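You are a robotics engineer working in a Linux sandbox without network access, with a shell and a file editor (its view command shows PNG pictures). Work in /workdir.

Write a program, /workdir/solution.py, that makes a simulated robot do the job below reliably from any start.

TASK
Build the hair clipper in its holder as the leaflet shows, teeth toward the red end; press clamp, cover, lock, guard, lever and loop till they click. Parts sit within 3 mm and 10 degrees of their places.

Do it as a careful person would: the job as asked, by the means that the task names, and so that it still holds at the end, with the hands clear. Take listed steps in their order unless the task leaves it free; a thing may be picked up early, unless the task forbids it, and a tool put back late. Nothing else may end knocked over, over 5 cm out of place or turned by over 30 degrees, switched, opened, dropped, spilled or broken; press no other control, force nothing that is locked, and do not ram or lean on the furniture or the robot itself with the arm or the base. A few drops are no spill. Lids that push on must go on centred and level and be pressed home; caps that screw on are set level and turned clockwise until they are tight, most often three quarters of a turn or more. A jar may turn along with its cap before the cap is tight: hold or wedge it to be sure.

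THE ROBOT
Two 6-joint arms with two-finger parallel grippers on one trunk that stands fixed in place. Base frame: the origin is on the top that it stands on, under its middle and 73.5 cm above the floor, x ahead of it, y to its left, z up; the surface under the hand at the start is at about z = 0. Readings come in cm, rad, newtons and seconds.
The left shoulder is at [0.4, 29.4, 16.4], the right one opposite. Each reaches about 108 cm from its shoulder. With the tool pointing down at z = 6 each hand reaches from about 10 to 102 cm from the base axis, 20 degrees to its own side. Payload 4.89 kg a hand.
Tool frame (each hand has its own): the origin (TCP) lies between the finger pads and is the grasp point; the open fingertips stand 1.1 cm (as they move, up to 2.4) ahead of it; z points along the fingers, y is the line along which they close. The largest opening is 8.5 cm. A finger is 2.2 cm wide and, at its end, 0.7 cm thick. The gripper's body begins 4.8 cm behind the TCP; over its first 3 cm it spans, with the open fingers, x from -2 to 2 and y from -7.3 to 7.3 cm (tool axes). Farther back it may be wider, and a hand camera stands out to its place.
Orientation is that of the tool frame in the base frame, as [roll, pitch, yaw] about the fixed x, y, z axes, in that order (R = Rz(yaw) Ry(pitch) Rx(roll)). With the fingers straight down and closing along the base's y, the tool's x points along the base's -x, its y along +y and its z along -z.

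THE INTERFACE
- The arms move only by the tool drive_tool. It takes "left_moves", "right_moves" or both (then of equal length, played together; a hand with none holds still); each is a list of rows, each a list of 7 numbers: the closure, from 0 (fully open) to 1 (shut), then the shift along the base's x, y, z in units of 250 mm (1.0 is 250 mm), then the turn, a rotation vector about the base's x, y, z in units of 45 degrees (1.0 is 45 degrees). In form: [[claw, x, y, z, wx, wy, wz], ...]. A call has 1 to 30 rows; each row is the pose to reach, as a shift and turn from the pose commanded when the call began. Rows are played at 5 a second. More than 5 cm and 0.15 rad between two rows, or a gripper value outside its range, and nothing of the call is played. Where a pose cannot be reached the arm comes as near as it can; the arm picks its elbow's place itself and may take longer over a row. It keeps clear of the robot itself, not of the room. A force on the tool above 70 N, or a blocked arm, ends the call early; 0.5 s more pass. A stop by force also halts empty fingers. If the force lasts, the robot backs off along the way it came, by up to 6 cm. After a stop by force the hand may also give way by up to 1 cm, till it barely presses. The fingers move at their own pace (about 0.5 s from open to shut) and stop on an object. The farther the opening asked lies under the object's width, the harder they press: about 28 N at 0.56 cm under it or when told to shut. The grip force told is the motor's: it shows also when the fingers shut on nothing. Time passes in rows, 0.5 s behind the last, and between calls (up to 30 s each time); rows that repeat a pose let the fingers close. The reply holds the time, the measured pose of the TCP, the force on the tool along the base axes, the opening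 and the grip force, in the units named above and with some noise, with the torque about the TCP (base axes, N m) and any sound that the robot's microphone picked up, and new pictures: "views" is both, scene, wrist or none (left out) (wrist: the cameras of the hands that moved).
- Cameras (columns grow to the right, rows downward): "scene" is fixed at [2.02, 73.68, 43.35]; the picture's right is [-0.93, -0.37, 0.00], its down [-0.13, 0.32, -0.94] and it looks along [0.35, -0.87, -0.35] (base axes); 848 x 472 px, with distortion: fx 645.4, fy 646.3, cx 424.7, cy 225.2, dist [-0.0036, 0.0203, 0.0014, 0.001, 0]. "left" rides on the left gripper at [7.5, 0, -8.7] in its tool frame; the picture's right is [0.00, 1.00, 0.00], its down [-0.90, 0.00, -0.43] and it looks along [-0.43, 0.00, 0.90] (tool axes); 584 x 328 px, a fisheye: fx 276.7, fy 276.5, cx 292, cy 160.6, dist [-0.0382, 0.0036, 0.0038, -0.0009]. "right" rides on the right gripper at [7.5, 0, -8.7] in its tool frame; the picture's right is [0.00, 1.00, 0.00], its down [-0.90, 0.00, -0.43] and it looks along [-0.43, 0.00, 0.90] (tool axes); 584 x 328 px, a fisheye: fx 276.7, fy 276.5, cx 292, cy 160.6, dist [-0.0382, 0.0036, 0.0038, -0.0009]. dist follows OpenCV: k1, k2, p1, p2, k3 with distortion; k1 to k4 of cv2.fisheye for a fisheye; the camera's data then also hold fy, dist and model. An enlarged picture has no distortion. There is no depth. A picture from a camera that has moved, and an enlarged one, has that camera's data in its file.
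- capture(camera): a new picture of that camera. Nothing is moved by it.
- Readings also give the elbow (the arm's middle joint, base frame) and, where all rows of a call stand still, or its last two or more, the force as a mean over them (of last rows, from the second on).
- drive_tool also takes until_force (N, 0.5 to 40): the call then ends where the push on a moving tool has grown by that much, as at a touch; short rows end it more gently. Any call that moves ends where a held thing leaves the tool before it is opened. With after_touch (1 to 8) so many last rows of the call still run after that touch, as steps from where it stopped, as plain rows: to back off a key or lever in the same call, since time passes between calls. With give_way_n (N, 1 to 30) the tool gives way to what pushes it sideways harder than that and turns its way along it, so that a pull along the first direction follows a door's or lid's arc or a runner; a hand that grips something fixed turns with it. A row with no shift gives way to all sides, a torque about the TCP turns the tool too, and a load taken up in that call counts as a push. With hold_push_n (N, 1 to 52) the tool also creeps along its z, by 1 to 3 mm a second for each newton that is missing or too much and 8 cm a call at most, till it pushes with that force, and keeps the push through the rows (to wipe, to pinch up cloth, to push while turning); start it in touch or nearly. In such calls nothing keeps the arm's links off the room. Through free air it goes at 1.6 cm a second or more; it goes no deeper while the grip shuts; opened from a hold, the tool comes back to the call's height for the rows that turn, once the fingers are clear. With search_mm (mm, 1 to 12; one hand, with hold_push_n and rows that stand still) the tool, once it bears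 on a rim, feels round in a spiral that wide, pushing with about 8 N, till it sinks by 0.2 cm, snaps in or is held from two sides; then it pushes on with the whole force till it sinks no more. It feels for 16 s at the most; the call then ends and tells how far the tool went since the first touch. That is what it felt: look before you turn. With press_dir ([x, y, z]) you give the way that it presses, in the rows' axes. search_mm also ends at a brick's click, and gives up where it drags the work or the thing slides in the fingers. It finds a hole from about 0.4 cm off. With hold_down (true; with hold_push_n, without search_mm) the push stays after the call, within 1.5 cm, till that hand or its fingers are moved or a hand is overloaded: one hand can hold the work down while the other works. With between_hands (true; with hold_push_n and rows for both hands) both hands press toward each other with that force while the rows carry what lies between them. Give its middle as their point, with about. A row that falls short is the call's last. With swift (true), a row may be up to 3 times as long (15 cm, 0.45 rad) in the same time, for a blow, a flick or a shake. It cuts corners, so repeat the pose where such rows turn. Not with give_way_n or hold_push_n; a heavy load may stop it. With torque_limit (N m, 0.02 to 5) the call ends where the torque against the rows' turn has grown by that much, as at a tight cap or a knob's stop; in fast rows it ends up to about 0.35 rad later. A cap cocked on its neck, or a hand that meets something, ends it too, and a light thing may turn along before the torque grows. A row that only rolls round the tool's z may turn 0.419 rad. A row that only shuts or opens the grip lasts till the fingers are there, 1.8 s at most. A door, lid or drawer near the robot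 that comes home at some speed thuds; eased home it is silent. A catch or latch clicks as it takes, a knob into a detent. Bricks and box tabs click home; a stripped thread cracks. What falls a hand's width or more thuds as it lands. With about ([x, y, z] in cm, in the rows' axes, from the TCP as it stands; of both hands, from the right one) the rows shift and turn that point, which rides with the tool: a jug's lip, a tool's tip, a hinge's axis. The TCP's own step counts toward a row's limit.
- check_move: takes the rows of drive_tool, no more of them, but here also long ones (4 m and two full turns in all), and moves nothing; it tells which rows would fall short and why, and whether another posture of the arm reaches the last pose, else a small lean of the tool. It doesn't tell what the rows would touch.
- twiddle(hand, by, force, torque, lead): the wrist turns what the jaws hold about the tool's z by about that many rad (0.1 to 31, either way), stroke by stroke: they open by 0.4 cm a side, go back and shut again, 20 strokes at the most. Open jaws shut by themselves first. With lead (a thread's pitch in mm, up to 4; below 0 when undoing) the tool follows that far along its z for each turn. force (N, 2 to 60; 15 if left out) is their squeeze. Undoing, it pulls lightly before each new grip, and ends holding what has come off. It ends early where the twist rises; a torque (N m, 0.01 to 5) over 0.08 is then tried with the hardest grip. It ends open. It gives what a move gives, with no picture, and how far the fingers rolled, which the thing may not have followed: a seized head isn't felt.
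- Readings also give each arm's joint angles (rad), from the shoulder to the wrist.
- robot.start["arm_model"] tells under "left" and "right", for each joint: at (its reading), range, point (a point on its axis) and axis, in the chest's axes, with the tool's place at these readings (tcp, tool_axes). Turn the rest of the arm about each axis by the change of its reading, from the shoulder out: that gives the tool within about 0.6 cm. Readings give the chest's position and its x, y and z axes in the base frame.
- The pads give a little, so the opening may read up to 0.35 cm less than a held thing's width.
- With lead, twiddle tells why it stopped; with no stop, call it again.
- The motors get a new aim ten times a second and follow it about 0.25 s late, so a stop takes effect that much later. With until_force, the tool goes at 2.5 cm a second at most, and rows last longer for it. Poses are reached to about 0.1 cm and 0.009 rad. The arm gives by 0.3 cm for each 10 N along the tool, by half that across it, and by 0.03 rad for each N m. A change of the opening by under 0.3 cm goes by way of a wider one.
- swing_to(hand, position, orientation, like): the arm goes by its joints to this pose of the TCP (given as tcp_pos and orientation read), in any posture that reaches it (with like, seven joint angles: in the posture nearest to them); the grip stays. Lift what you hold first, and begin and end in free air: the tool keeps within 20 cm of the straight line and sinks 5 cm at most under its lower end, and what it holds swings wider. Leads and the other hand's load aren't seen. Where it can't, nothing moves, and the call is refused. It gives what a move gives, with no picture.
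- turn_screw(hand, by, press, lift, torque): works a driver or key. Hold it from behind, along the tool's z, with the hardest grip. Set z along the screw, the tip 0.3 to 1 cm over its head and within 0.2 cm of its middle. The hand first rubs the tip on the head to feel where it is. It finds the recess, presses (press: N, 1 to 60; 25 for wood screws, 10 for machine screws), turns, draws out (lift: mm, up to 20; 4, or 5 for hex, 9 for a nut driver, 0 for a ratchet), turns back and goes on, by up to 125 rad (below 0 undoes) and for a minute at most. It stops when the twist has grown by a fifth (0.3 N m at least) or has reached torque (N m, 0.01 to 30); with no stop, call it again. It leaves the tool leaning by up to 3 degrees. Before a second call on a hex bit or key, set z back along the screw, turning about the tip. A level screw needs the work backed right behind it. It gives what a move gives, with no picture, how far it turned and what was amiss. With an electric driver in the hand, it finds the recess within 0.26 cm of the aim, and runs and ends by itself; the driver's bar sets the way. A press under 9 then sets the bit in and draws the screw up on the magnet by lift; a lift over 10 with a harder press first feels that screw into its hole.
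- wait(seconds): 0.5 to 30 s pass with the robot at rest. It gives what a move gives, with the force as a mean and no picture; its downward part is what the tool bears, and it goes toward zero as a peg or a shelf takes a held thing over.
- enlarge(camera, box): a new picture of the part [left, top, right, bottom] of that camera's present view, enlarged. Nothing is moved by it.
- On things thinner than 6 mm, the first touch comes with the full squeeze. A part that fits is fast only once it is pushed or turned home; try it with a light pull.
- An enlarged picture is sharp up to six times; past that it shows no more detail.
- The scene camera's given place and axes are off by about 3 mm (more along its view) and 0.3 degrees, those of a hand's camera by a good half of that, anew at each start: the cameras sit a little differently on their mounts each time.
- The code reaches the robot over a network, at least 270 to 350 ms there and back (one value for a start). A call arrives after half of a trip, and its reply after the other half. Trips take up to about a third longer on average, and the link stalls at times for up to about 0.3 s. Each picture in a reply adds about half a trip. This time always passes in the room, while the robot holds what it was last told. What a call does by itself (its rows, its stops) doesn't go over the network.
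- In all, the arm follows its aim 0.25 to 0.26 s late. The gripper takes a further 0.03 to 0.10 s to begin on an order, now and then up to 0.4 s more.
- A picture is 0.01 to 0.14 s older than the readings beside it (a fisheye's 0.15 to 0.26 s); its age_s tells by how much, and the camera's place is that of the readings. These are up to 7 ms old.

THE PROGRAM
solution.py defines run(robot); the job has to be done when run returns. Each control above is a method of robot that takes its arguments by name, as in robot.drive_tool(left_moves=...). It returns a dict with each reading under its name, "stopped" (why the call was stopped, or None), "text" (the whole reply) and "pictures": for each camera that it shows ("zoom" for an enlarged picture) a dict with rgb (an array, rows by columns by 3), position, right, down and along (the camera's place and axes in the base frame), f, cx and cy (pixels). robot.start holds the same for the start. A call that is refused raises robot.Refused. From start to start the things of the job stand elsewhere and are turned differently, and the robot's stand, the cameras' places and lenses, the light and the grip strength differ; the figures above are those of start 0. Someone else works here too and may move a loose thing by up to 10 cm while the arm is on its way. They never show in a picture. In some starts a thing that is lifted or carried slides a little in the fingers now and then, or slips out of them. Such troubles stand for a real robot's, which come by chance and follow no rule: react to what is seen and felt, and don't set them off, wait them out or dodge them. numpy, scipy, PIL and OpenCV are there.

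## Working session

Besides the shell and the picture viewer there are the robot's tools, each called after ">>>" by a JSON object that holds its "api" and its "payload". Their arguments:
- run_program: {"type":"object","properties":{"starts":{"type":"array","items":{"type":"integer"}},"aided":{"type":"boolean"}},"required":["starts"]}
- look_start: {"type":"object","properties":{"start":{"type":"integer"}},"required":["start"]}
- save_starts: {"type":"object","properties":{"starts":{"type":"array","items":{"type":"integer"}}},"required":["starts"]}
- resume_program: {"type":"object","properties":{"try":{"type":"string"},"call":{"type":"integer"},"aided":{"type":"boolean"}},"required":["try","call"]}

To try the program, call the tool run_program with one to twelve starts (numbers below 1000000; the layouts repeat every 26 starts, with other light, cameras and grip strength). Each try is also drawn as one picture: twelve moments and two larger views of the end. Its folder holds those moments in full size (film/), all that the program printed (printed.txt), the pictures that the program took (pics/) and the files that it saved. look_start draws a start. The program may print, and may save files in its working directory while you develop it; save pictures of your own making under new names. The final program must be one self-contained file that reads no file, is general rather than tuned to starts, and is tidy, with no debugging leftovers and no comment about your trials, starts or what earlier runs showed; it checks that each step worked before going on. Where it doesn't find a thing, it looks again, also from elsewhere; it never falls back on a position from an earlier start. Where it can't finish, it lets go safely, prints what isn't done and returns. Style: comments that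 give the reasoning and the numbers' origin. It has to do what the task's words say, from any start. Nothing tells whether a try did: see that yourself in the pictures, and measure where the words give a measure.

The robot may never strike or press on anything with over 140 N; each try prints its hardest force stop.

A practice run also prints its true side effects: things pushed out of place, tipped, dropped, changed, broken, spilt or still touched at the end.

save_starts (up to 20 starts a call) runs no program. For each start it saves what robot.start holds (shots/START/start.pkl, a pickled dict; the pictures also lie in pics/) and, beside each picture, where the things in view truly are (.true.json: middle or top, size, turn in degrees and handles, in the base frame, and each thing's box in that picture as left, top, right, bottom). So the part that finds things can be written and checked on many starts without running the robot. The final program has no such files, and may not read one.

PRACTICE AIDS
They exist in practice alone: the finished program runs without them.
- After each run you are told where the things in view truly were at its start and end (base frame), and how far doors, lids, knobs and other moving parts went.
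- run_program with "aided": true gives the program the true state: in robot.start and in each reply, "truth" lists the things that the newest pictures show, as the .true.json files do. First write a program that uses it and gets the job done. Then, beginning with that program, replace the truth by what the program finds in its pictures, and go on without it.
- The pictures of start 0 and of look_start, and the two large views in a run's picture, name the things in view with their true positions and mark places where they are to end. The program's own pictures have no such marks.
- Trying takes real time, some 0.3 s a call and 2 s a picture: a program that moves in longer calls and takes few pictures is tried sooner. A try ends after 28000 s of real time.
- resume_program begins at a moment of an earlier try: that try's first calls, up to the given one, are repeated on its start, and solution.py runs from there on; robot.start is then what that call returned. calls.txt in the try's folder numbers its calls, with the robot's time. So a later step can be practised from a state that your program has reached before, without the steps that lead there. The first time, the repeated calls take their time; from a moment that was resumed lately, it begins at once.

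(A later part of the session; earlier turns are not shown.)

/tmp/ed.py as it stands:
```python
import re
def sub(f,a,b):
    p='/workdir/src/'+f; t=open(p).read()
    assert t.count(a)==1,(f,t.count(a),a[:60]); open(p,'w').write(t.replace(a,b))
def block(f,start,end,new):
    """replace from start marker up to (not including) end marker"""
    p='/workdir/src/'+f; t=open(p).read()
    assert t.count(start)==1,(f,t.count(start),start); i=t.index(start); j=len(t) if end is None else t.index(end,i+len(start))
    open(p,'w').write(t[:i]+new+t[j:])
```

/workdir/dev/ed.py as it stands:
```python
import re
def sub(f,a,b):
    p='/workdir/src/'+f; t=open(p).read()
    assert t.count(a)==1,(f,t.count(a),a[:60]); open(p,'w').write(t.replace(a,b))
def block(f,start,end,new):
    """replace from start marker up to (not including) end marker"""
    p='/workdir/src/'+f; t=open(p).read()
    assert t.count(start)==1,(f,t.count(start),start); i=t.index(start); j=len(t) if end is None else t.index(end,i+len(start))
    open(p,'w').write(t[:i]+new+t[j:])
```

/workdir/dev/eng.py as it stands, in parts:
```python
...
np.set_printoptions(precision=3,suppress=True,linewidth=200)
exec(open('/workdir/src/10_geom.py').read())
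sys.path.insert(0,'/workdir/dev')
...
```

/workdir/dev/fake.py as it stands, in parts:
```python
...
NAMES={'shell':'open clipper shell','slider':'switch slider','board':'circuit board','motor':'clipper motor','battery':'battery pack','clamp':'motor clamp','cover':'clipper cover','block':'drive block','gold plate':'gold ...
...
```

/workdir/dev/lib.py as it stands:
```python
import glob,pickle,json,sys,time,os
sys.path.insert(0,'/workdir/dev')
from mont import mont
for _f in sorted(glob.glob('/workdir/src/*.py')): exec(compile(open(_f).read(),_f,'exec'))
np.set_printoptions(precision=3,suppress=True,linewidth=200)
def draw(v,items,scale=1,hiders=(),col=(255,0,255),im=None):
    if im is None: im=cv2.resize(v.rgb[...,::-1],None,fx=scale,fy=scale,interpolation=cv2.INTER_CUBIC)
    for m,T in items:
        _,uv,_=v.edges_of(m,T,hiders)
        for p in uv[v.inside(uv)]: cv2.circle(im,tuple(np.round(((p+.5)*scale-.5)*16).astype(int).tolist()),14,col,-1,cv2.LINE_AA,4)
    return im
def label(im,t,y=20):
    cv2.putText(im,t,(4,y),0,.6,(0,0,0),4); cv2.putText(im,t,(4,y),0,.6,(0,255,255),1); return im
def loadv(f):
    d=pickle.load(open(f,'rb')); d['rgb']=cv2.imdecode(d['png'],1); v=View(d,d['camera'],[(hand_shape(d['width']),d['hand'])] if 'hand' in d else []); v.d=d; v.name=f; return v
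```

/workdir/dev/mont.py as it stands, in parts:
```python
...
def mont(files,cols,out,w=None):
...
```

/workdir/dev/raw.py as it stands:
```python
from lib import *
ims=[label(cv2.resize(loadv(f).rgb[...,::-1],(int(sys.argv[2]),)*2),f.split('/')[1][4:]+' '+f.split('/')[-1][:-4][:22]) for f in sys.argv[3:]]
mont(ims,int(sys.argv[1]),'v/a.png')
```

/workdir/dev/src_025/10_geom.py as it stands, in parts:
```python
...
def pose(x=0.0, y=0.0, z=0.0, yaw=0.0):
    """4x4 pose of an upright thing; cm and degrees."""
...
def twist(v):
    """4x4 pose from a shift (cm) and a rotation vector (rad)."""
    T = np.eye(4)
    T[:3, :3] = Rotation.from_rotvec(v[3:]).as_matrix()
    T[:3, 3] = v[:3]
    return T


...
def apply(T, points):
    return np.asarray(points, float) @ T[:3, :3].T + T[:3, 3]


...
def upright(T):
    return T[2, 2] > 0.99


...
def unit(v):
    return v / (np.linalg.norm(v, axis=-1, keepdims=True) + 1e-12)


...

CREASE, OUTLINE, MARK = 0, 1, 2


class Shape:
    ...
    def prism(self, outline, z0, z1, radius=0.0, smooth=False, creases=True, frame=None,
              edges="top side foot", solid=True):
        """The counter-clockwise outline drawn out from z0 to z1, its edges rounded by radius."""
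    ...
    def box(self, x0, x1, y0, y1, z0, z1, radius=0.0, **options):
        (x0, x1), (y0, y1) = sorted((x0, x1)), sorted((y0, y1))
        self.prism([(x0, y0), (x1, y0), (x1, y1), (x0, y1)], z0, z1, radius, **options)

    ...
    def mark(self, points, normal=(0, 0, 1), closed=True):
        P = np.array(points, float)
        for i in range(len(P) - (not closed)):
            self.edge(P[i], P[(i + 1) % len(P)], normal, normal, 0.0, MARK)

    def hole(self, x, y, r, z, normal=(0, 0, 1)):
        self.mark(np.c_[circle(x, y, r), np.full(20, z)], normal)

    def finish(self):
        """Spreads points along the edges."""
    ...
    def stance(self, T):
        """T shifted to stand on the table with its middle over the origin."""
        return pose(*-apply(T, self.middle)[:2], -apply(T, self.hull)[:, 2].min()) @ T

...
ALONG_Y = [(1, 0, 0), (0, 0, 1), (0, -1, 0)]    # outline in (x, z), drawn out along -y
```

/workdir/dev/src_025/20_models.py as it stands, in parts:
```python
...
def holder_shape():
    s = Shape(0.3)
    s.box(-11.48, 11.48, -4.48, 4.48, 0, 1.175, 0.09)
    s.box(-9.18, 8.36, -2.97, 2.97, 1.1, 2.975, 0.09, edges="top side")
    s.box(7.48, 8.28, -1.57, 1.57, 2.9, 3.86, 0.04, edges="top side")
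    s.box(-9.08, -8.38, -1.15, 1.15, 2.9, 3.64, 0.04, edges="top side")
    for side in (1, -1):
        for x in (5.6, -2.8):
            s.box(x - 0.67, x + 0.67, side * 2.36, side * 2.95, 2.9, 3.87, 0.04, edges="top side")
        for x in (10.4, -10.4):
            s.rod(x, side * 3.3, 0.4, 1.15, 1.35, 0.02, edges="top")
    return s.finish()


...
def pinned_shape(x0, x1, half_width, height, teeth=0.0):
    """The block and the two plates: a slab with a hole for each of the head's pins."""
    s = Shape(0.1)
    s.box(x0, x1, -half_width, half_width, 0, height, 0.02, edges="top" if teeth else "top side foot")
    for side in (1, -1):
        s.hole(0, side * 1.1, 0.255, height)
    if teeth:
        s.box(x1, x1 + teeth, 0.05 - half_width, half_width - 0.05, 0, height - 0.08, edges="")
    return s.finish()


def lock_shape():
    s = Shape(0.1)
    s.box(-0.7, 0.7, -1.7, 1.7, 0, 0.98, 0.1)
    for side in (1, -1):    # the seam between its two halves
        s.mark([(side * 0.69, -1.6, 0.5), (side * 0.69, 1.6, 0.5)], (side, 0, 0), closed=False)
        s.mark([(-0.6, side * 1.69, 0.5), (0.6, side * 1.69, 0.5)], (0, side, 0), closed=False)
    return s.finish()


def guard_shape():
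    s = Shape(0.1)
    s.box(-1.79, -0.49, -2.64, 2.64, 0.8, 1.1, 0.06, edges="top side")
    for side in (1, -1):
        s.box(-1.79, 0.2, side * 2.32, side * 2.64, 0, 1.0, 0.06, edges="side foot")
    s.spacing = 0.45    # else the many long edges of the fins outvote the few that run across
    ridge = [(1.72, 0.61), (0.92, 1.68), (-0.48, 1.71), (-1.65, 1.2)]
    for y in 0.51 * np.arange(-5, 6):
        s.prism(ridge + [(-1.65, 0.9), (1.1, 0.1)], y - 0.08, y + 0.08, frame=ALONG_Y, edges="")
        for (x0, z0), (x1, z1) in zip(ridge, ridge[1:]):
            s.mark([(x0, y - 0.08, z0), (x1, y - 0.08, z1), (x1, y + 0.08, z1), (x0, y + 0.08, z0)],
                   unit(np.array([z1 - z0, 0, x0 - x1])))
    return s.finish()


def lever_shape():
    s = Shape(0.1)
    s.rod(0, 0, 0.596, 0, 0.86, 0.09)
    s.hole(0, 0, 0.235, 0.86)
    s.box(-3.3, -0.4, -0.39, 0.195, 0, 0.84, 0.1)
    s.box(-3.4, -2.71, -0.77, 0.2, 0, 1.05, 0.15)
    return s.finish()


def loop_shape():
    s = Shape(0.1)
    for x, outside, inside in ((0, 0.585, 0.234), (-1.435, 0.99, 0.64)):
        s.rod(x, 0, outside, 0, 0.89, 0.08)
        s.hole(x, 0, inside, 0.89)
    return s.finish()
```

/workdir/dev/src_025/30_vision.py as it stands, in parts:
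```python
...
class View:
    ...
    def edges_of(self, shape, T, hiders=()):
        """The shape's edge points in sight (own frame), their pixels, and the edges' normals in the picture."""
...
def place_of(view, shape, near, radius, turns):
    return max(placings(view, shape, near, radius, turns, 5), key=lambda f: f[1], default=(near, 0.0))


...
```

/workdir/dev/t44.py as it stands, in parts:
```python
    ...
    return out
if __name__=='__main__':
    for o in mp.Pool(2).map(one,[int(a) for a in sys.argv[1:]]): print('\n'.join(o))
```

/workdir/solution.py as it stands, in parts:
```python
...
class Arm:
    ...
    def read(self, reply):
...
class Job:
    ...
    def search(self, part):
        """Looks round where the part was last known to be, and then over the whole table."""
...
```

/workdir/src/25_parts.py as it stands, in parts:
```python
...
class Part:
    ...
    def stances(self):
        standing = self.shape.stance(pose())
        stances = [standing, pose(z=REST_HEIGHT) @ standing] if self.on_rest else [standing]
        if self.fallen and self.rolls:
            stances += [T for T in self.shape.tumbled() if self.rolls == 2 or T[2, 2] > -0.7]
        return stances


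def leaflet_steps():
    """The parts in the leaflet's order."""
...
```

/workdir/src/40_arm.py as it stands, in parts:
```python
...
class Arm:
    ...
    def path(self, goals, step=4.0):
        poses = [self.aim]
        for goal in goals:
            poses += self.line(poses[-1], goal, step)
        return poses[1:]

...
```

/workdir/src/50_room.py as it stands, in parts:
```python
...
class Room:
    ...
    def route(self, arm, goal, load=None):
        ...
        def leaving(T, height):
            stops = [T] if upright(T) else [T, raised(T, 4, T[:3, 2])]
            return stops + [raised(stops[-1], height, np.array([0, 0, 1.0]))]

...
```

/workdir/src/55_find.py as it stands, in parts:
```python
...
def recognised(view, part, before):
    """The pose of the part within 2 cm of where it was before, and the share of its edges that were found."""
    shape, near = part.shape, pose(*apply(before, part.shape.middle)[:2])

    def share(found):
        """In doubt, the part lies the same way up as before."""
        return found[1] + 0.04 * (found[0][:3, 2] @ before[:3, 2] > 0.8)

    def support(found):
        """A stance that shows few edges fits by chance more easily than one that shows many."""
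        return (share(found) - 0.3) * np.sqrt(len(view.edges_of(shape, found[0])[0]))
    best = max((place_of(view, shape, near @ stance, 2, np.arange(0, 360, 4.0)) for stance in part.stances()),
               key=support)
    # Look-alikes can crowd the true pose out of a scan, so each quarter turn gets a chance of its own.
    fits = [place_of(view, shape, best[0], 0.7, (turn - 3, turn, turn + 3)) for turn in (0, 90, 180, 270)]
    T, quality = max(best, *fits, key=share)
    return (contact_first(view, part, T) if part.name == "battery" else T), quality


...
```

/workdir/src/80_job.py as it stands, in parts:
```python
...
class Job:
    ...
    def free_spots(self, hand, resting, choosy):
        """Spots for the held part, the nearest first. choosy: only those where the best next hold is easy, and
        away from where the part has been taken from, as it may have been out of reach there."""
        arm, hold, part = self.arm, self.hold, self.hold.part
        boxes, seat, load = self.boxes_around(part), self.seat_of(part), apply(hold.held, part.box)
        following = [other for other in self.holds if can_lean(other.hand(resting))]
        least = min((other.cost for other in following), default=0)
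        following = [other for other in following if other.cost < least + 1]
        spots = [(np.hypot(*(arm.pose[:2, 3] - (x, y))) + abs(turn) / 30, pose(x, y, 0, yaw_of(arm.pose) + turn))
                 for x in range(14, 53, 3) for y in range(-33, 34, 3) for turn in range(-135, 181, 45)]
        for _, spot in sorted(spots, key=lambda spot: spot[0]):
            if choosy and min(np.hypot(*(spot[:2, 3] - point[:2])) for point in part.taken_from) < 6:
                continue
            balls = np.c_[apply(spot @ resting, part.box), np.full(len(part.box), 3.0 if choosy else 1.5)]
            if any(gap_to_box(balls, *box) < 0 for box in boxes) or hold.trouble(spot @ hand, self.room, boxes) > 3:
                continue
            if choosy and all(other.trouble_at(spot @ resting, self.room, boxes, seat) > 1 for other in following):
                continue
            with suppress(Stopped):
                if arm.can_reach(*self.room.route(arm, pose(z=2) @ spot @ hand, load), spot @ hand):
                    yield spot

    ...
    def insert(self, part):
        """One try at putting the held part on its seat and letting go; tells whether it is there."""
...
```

```bash
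cd /workdir && ls runs/028_start0/*lock*.pkl runs/028_start3/*lock*.pkl runs/028_start3/*guard*.pkl runs/028_start0/*block*.pkl| cut -d/ -f2,3 | tr '\n' ' '
```

```text
028_start0/042_block_recognise.pkl 028_start0/042_block_recognise.pkl 028_start0/043_block_grasp.pkl 028_start0/043_block_grasp.pkl 028_start0/044_block_grasp.pkl 028_start0/044_block_grasp.pkl 028_start0/045_block_sight.pkl 028_start0/045_block_sight.pkl 028_start0/046_block_recognise.pkl 028_start0/046_block_recognise.pkl 028_start0/047_block_grasp.pkl 028_start0/047_block_grasp.pkl 028_start0/048_block_grasp.pkl 028_start0/048_block_grasp.pkl 028_start0/049_block_recognise.pkl 028_start0/049_block_recognise.pkl 028_start0/050_block_grasp.pkl 028_start0/050_block_grasp.pkl 028_start0/051_block_grasp.pkl 028_start0/051_block_grasp.pkl 028_start0/052_lock_recognise.pkl 028_start0/053_lock_grasp.pkl 028_start0/054_lock_grasp.pkl 028_start0/055_lock_recognise.pkl 028_start0/056_lock_grasp.pkl 028_start0/057_lock_grasp.pkl 028_start0/058_lock_sight.pkl 028_start0/059_lock_recognise.pkl 028_start0/060_lock_grasp.pkl 028_start0/061_lock_grasp.pkl 028_start0/062_lock_recognise.pkl 028_start0/063_lock_grasp.pkl 028_start0/064_lock_grasp.pkl 028_start3/039_block_recognise.pkl 028_start3/040_block_grasp.pkl 028_start3/041_block_grasp.pkl 028_start3/042_block_sight.pkl 028_start3/043_block_recognise.pkl 028_start3/044_block_grasp.pkl 028_start3/045_block_grasp.pkl 028_start3/046_block_recognise.pkl 028_start3/047_block_grasp.pkl 028_start3/048_block_grasp.pkl 028_start3/049_lock_recognise.pkl 028_start3/050_lock_grasp.pkl 028_start3/051_lock_grasp.pkl 028_start3/052_lock_sight.pkl 028_start3/053_lock_recognise.pkl 028_start3/054_lock_grasp.pkl 028_start3/055_lock_grasp.pkl 028_start3/056_guard_recognise.pkl 028_start3/057_guard_grasp.pkl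 028_start3/058_guard_grasp.pkl 028_start3/059_guard_sight.pkl 028_start3/060_guard_recognise.pkl 028_start3/061_guard_grasp.pkl 028_start3/062_guard_sight.pkl 028_start3/063_guard_recognise.pkl 028_start3/064_guard_grasp.pkl 028_start3/065_guard_sight.pkl 028_start3/066_guard_recognise.pkl 028_start3/067_guard_grasp.pkl 028_start3/068_guard_sight.pkl 028_start3/069_guard_recognise.pkl 028_start3/070_guard_grasp.pkl 028_start3/071_guard_sight.pkl 028_start3/072_guard_recognise.pkl 028_start3/073_guard_grasp.pkl 028_start3/074_guard_grasp.pkl 028_start3/075_guard_recognise.pkl 028_start3/076_guard_sight.pkl 028_start3/077_guard_sight.pkl 028_start3/078_guard_sight.pkl 028_start3/079_guard_sight.pkl 028_start3/080_guard_sight.pkl 028_start3/081_guard_sight.pkl 028_start3/082_guard_sight.pkl 028_start3/083_guard_sight.pkl 028_start3/084_guard_sight.pkl 028_start3/085_guard_sight.pkl 028_start3/086_guard_sight.pkl 028_start3/087_guard_sight.pkl 028_start3/088_guard_sight.pkl 028_start3/089_guard_sight.pkl 028_start3/090_guard_sight.pkl 028_start3/091_guard_sight.pkl 028_start3/092_guard_sight.pkl 028_start3/093_guard_sight.pkl 028_start3/094_guard_sight.pkl 028_start3/095_guard_sight.pkl 028_start3/096_guard_sight.pkl 028_start3/097_guard_sight.pkl 028_start3/098_guard_sight.pkl 028_start3/099_guard_sight.pkl 028_start3/100_guard_sight.pkl 028_start3/101_guard_sight.pkl 028_start3/102_guard_sight.pkl 
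```

```bash
cd /workdir && a=runs/028_start0; b=runs/028_start3; python3 dev/raw.py 4 370 $a/055_lock_recognise.pkl $a/059_lock_recognise.pkl $a/062_lock_recognise.pkl $a/063_lock_grasp.pkl $a/042_block_recognise.pkl $a/049_block_recognise.pkl $b/053_lock_recognise.pkl $b/056_guard_recognise.pkl $b/060_guard_recognise.pkl $b/061_guard_grasp.pkl $b/072_guard_recognise.pkl $b/075_guard_recognise.pkl
```

```text
(no output)
```

View /workdir/v/a.png

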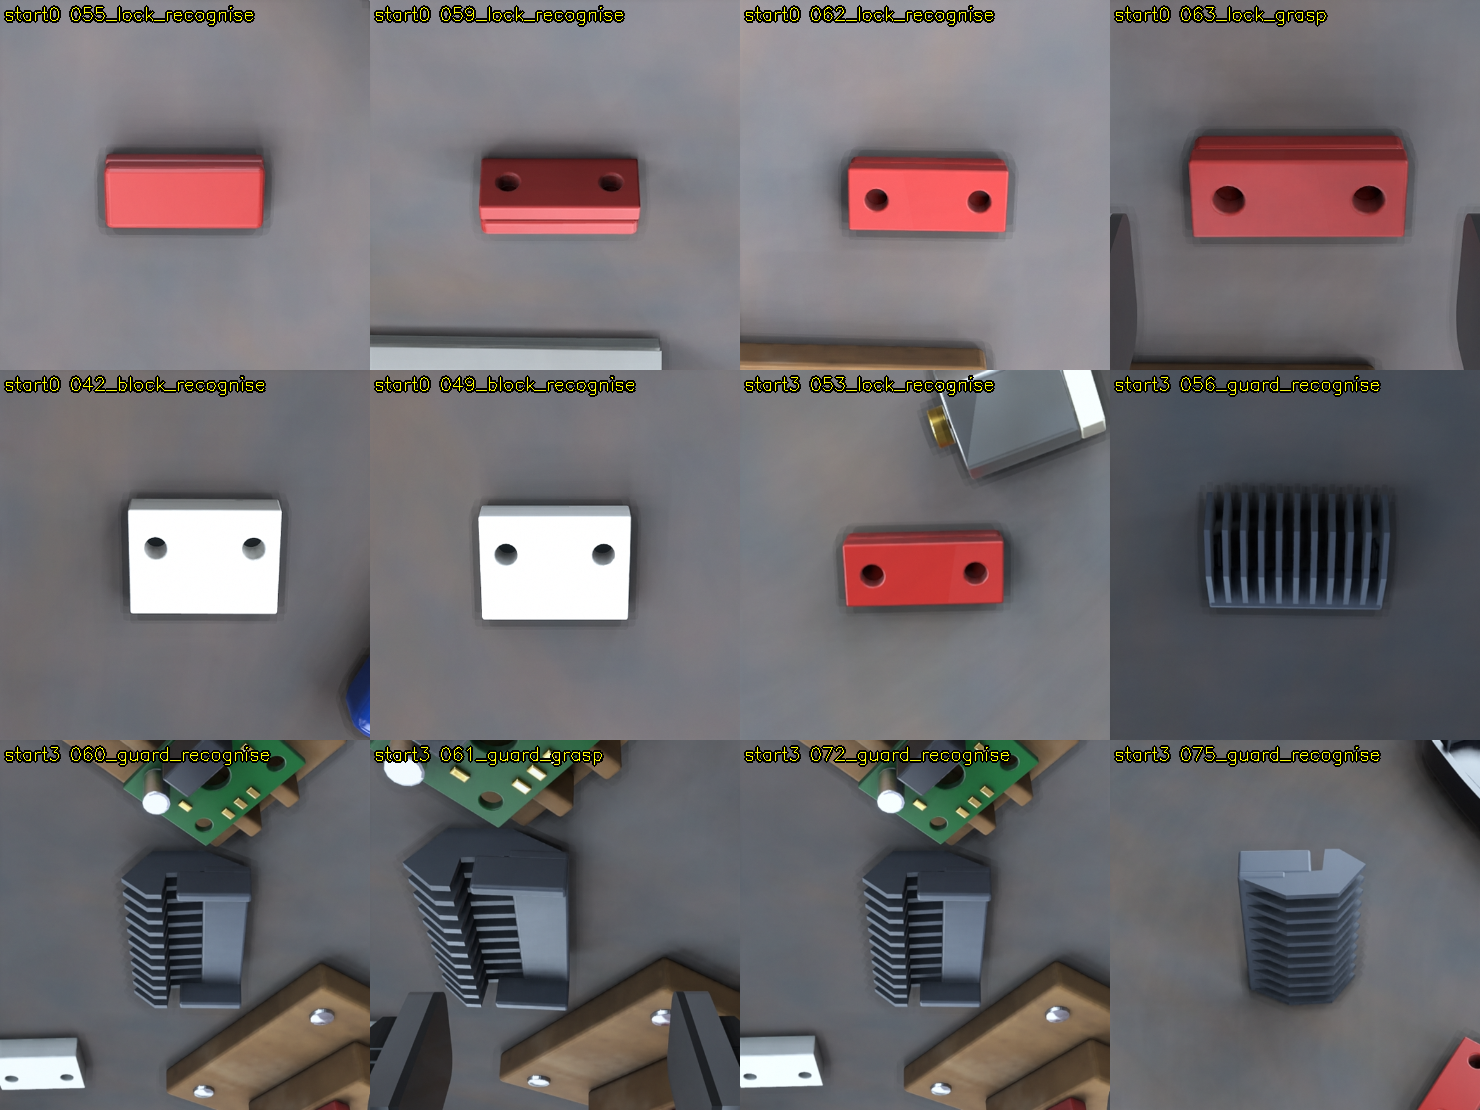

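```bash
cd /workdir && cat > /tmp/e5.py <<'EOF'
import sys; sys.path.insert(0,'/workdir/dev')
from ed import *
M='20_models.py'
sub(M,'''        s.mark([(-0.6, side * 1.69, 0.5), (0.6, side * 1.69, 0.5)], (0, side, 0), closed=False)
''','''        s.mark([(-0.6, side * 1.69, 0.5), (0.6, side * 1.69, 0.5)], (0, side, 0), closed=False)
        s.hole(0, side * 1.1, 0.25, 0, DOWN)
''')
sub(M,'''        s.hole(0, side * 1.1, 0.255, height)
''','''        s.hole(0, side * 1.1, 0.255, height)
        s.hole(0, side * 1.1, 0.255, 0, DOWN)
''')
sub(M,'''    s.hole(0, 0, 0.235, 0.86)
''','''    s.hole(0, 0, 0.235, 0.86)
    s.hole(0, 0, 0.235, 0, DOWN)
''')
sub(M,'''        s.hole(x, 0, inside, 0.89)
''','''        s.hole(x, 0, inside, 0.89)
        s.hole(x, 0, inside, 0, DOWN)
''')
sub(M,'''    s.box(-1.79, -0.49, -2.64, 2.64, 0.8, 1.1, 0.06, edges="top side")
''','''    s.box(-1.79, -0.49, -2.64, 2.64, 0.8, 1.1, 0.06, edges="top side")
    s.mark([(-1.76, -2.32, 0.8), (-0.49, -2.32, 0.8), (-0.49, 2.32, 0.8), (-1.76, 2.32, 0.8)], DOWN)
''')
block(M,'''    s.spacing = 0.45    # else''','    return s.finish()','''    fin = [(0.55, 0.6), (0.55, 0.05), (1.1, 0.05), (1.72, 0.61), (0.92, 1.68), (-0.48, 1.71), (-1.65, 1.2)]
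    for side in (1, -1):
        s.mark([(x, side * 2.63, z) for x, z in fin], (0, side, 0), closed=False)
    s.spacing = 0.45    # else the many long edges of the fins outvote the few that run across
    for y in 0.51 * np.arange(-5, 6):
        s.prism(fin[2:] + [(-1.65, 0.9)], y - 0.08, y + 0.08, frame=ALONG_Y, edges="")
        for (x0, z0), (x1, z1) in zip(fin[1:], fin[2:]):
            s.mark([(x0, y - 0.08, z0), (x1, y - 0.08, z1), (x1, y + 0.08, z1), (x0, y + 0.08, z0)],
                   unit(np.array([z1 - z0, 0, x0 - x1])))
''')
sub('10_geom.py','CREASE, OUTLINE, MARK = 0, 1, 2\n','CREASE, OUTLINE, MARK = 0, 1, 2\nUP, DOWN = np.array([0, 0, 1.0]), np.array([0, 0, -1.0])\n')
sub('50_room.py','height, np.array([0, 0, 1.0]))]','height, UP)]')
F='55_find.py'
sub(F,'''    best = max((place_of(view, shape, near @ stance, 2, np.arange(0, 360, 4.0)) for stance in part.stances()),
               key=support)
''','''    stances = part.stances() + [shape.stance(before)] * (not upright(before))
    best = max((place_of(view, shape, near @ stance, 2, np.arange(0, 360, 4.0)) for stance in stances), key=support)
''')
sub('80_job.py','other.cost < least + 1]','other.cost < least + 8]')
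EOF
python3 /tmp/e5.py; cat > dev/t45.py <<'EOF'
from fake import *
import multiprocessing as mp
P={p.name.replace(' ','-'):p for p in leaflet_steps()}
def one(f):
    p=P[f.split('/')[-1].split('_')[1]]; p.fallen=True; v=loadv(f); T0=[T for n,T,q in v.d['items'] if n==p.name][0]
    c=apply(T0,p.shape.middle); before=pose(*c[:2])@p.shape.stance(pose())
    if len(sys.argv)>1 and '075_guard' in f: before=pose(*c[:2])@p.shape.stance(twist([0,0,0,np.pi/2,0,0])); 
    al=[]
    for st in p.stances():
        T,q=place_of(v,p.shape,pose(*c[:2])@st,2,np.arange(0,360,4.)); al.append('%d:%.2f/%d'%(np.degrees(np.arccos(np.clip(T[2,2],-1,1))),q,len(v.edges_of(p.shape,T)[0])))
    T,q=recognised(v,p,before); t=v.d['truth'].get(NAMES[p.name],{})
    s='%s tilt %s est %d q %.2f | %s'%(f[5:-14],t.get('tilt'),np.degrees(np.arccos(np.clip(T[2,2],-1,1))),q,' '.join(al))
    im=cv2.resize(draw(v,[(p.shape,T)],1),(440,440)); return s,label(im,f[9:-14]+' %.2f'%q)
if __name__=='__main__':
    R=mp.Pool(2).map(one,sys.argv[1:]); print('\n'.join(r[0] for r in R)); mont([r[1] for r in R],4,'v/a.png')
EOF
a=runs/028_start0; b=runs/028_start3; python3 dev/t45.py $a/055_lock_recognise.pkl $a/059_lock_recognise.pkl $a/062_lock_recognise.pkl $b/053_lock_recognise.pkl $a/046_block_recognise.pkl $b/056_guard_recognise.pkl $b/060_guard_recognise.pkl $b/075_guard_recognise.pkl
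```

```text
028_start0/055_lock tilt 0 est 0 q 0.82 | 0:0.82/168 179:0.68/208 89:0.46/168 89:0.46/168
028_start0/059_lock tilt 90 est 89 q 0.72 | 0:0.36/168 179:0.34/208 89:0.72/168 89:0.72/168
028_start0/062_lock tilt 179 est 179 q 0.83 | 0:0.80/168 179:0.83/208 89:0.52/168 89:0.52/168
028_start3/053_lock tilt 180 est 179 q 0.81 | 0:0.79/168 179:0.81/208 89:0.54/168 89:0.54/168
028_start0/046_block tilt 90 est 89 q 0.67 | 0:0.32/210 89:0.55/210 89:0.67/210
028_start3/056_guard tilt 0 est 0 q 0.75 | 0:0.75/390 178:0.32/370 89:0.23/332
028_start3/060_guard tilt 0 est 178 q 0.58 | 0:0.28/424 178:0.58/349 89:0.16/358
028_start3/075_guard tilt 0 est 89 q 0.51 | 0:0.23/429 178:0.25/367 89:0.20/369
```

View /workdir/v/a.png

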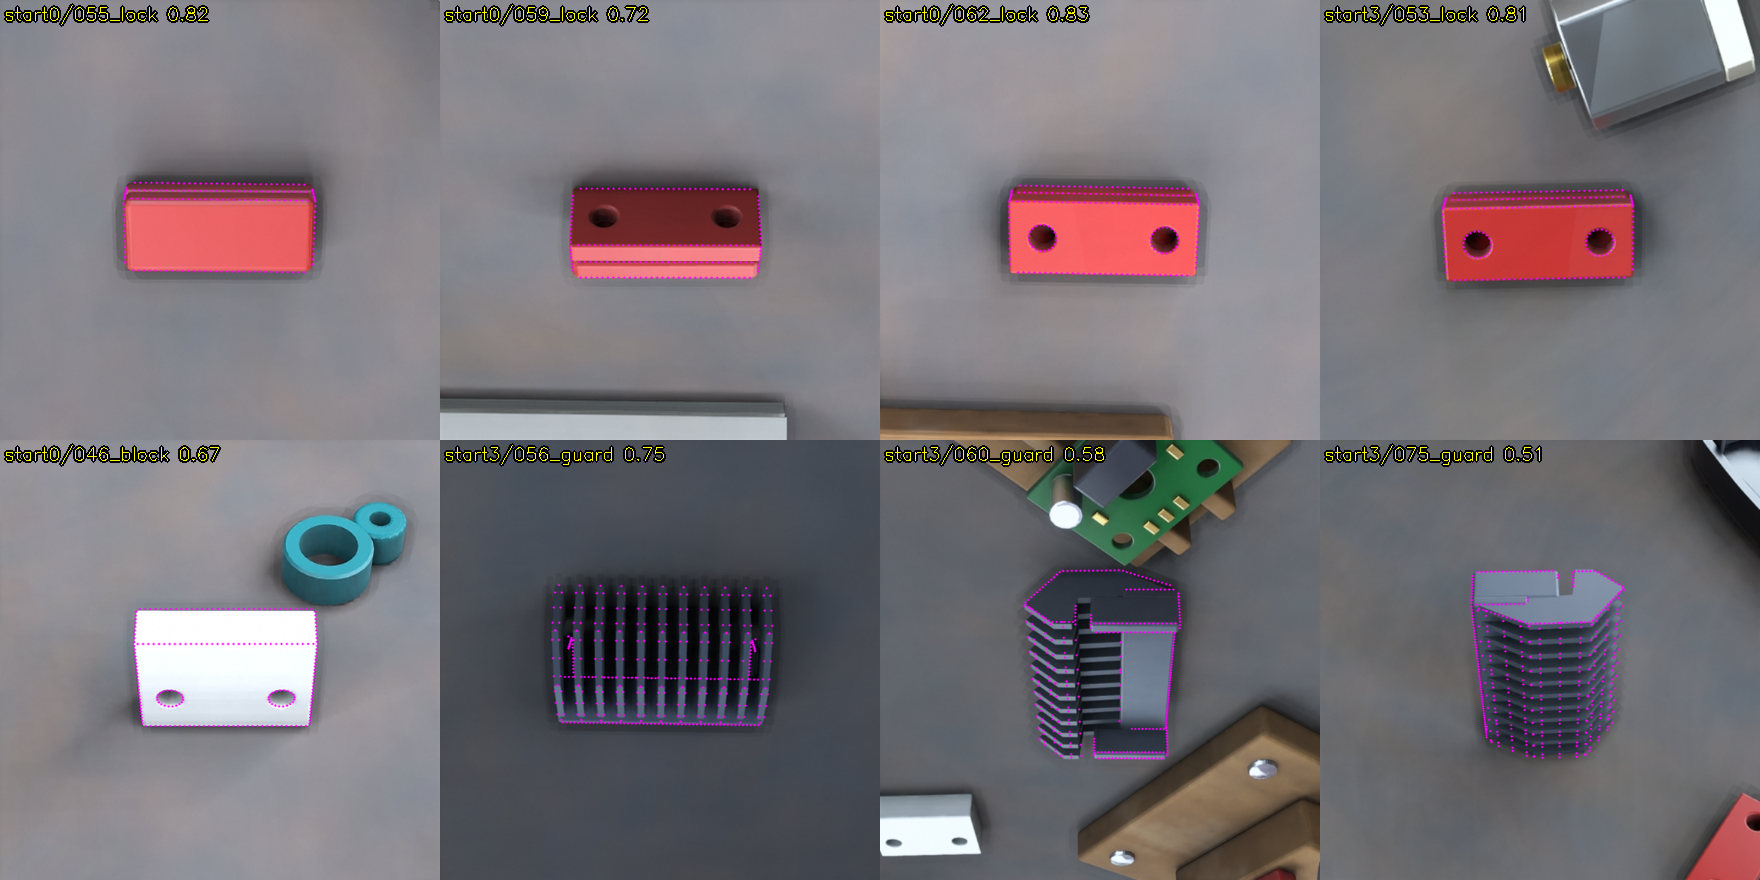

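```bash
cd /workdir && cat > /tmp/e6.py <<'EOF'
import sys; sys.path.insert(0,'/workdir/dev')
from ed import *
sub('55_find.py','max(best, *fits, key=share)','max(best, *fits, key=share if upright(best[0]) else support)')
EOF
python3 /tmp/e6.py; ./mk
```

```text
(no output)
```

>>> {"api": "run_program", "payload": {"starts": [53]}}

```text
start 53: the program ran to its end; ended at 734 s after 350 calls; force stops 0; side effects: none; picture: runs/029_start53/film.png
truly, at the start (base frame, cm): open clipper shell middle [22.8, 28.3, 1.7], turned 17.0 degrees; switch slider middle [14.9, -8.3, 0.9], turned 16.0 degrees; circuit board middle [38.0, -28.9, 2.0], turned -60.0 degrees; battery pack middle [33.7, 16.9, 1.0], turned 39.0 degrees; clipper motor middle [21.4, 0.7, 0.9], turned 101.0 degrees; drive block middle [54.8, -37.3, 0.5], turned -134.0 degrees; gold comb plate middle [40.9, -33.8, 1.5], turned -60.0 degrees; steel comb plate middle [44.3, -39.7, 1.6], turned -60.0 degrees; motor clamp middle [41.3, 18.3, 0.8], turned -119.0 degrees; clipper cover middle [45.1, -14.4, 1.0], turned 68.0 degrees; plate lock middle [13.3, -14.8, 0.5], turned 146.0 degrees; grey guard comb middle [23.6, -17.6, 0.9], turned 116.0 degrees; taper lever middle [25.2, 8.3, 0.6], turned -104.0 degrees; hanging loop middle [44.4, 7.1, 0.5], turned 47.0 degrees; clipper leaflet middle [60.9, -9.5, 13.3], turned -90.0 degrees; ribbed rest middle [41.4, -34.7, 0.7], turned -60.0 degrees
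truly, at the end (base frame, cm): open clipper shell middle [34.3, -8.2, 4.7], turned -90.0 degrees; switch slider middle [34.9, -8.9, 4.3], turned 179.0 degrees; circuit board middle [35.0, -8.9, 5.0], turned -90.0 degrees; battery pack middle [35.0, -4.6, 4.4], turned -90.0 degrees; clipper motor middle [34.9, -12.2, 4.3], turned -91.0 degrees; drive block middle [34.9, -15.6, 5.0], turned -89.0 degrees; gold comb plate middle [35.0, -16.2, 5.6], turned -90.0 degrees; steel comb plate middle [34.9, -16.3, 5.9], turned -90.0 degrees; motor clamp middle [35.0, -11.9, 4.8], turned 89.0 degrees; clipper cover middle [35.0, -7.6, 5.6], turned -90.0 degrees; plate lock middle [34.9, -15.2, 6.6], turned -91.0 degrees; grey guard comb middle [34.9, -17.9, 6.2], turned -90.0 degrees; taper lever middle [31.8, -11.2, 4.8], turned -91.0 degrees; hanging loop middle [35.0, 0.7, 4.7], turned -90.0 degrees
```

```bash
cd /workdir && cp solution.py dev/clean_029.py; python3 - <<'EOF'
t=open('/workdir/dev/odd.py').read()
t=t.replace("""m=re.search(r'seated True \\[(.*?)\\] shell',b)""","""m=re.search(r'seated True|lower True',b)""")
open('/workdir/dev/odd.py','w').write(t)
EOF
./mk hooks
```

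```text
(no output)
```

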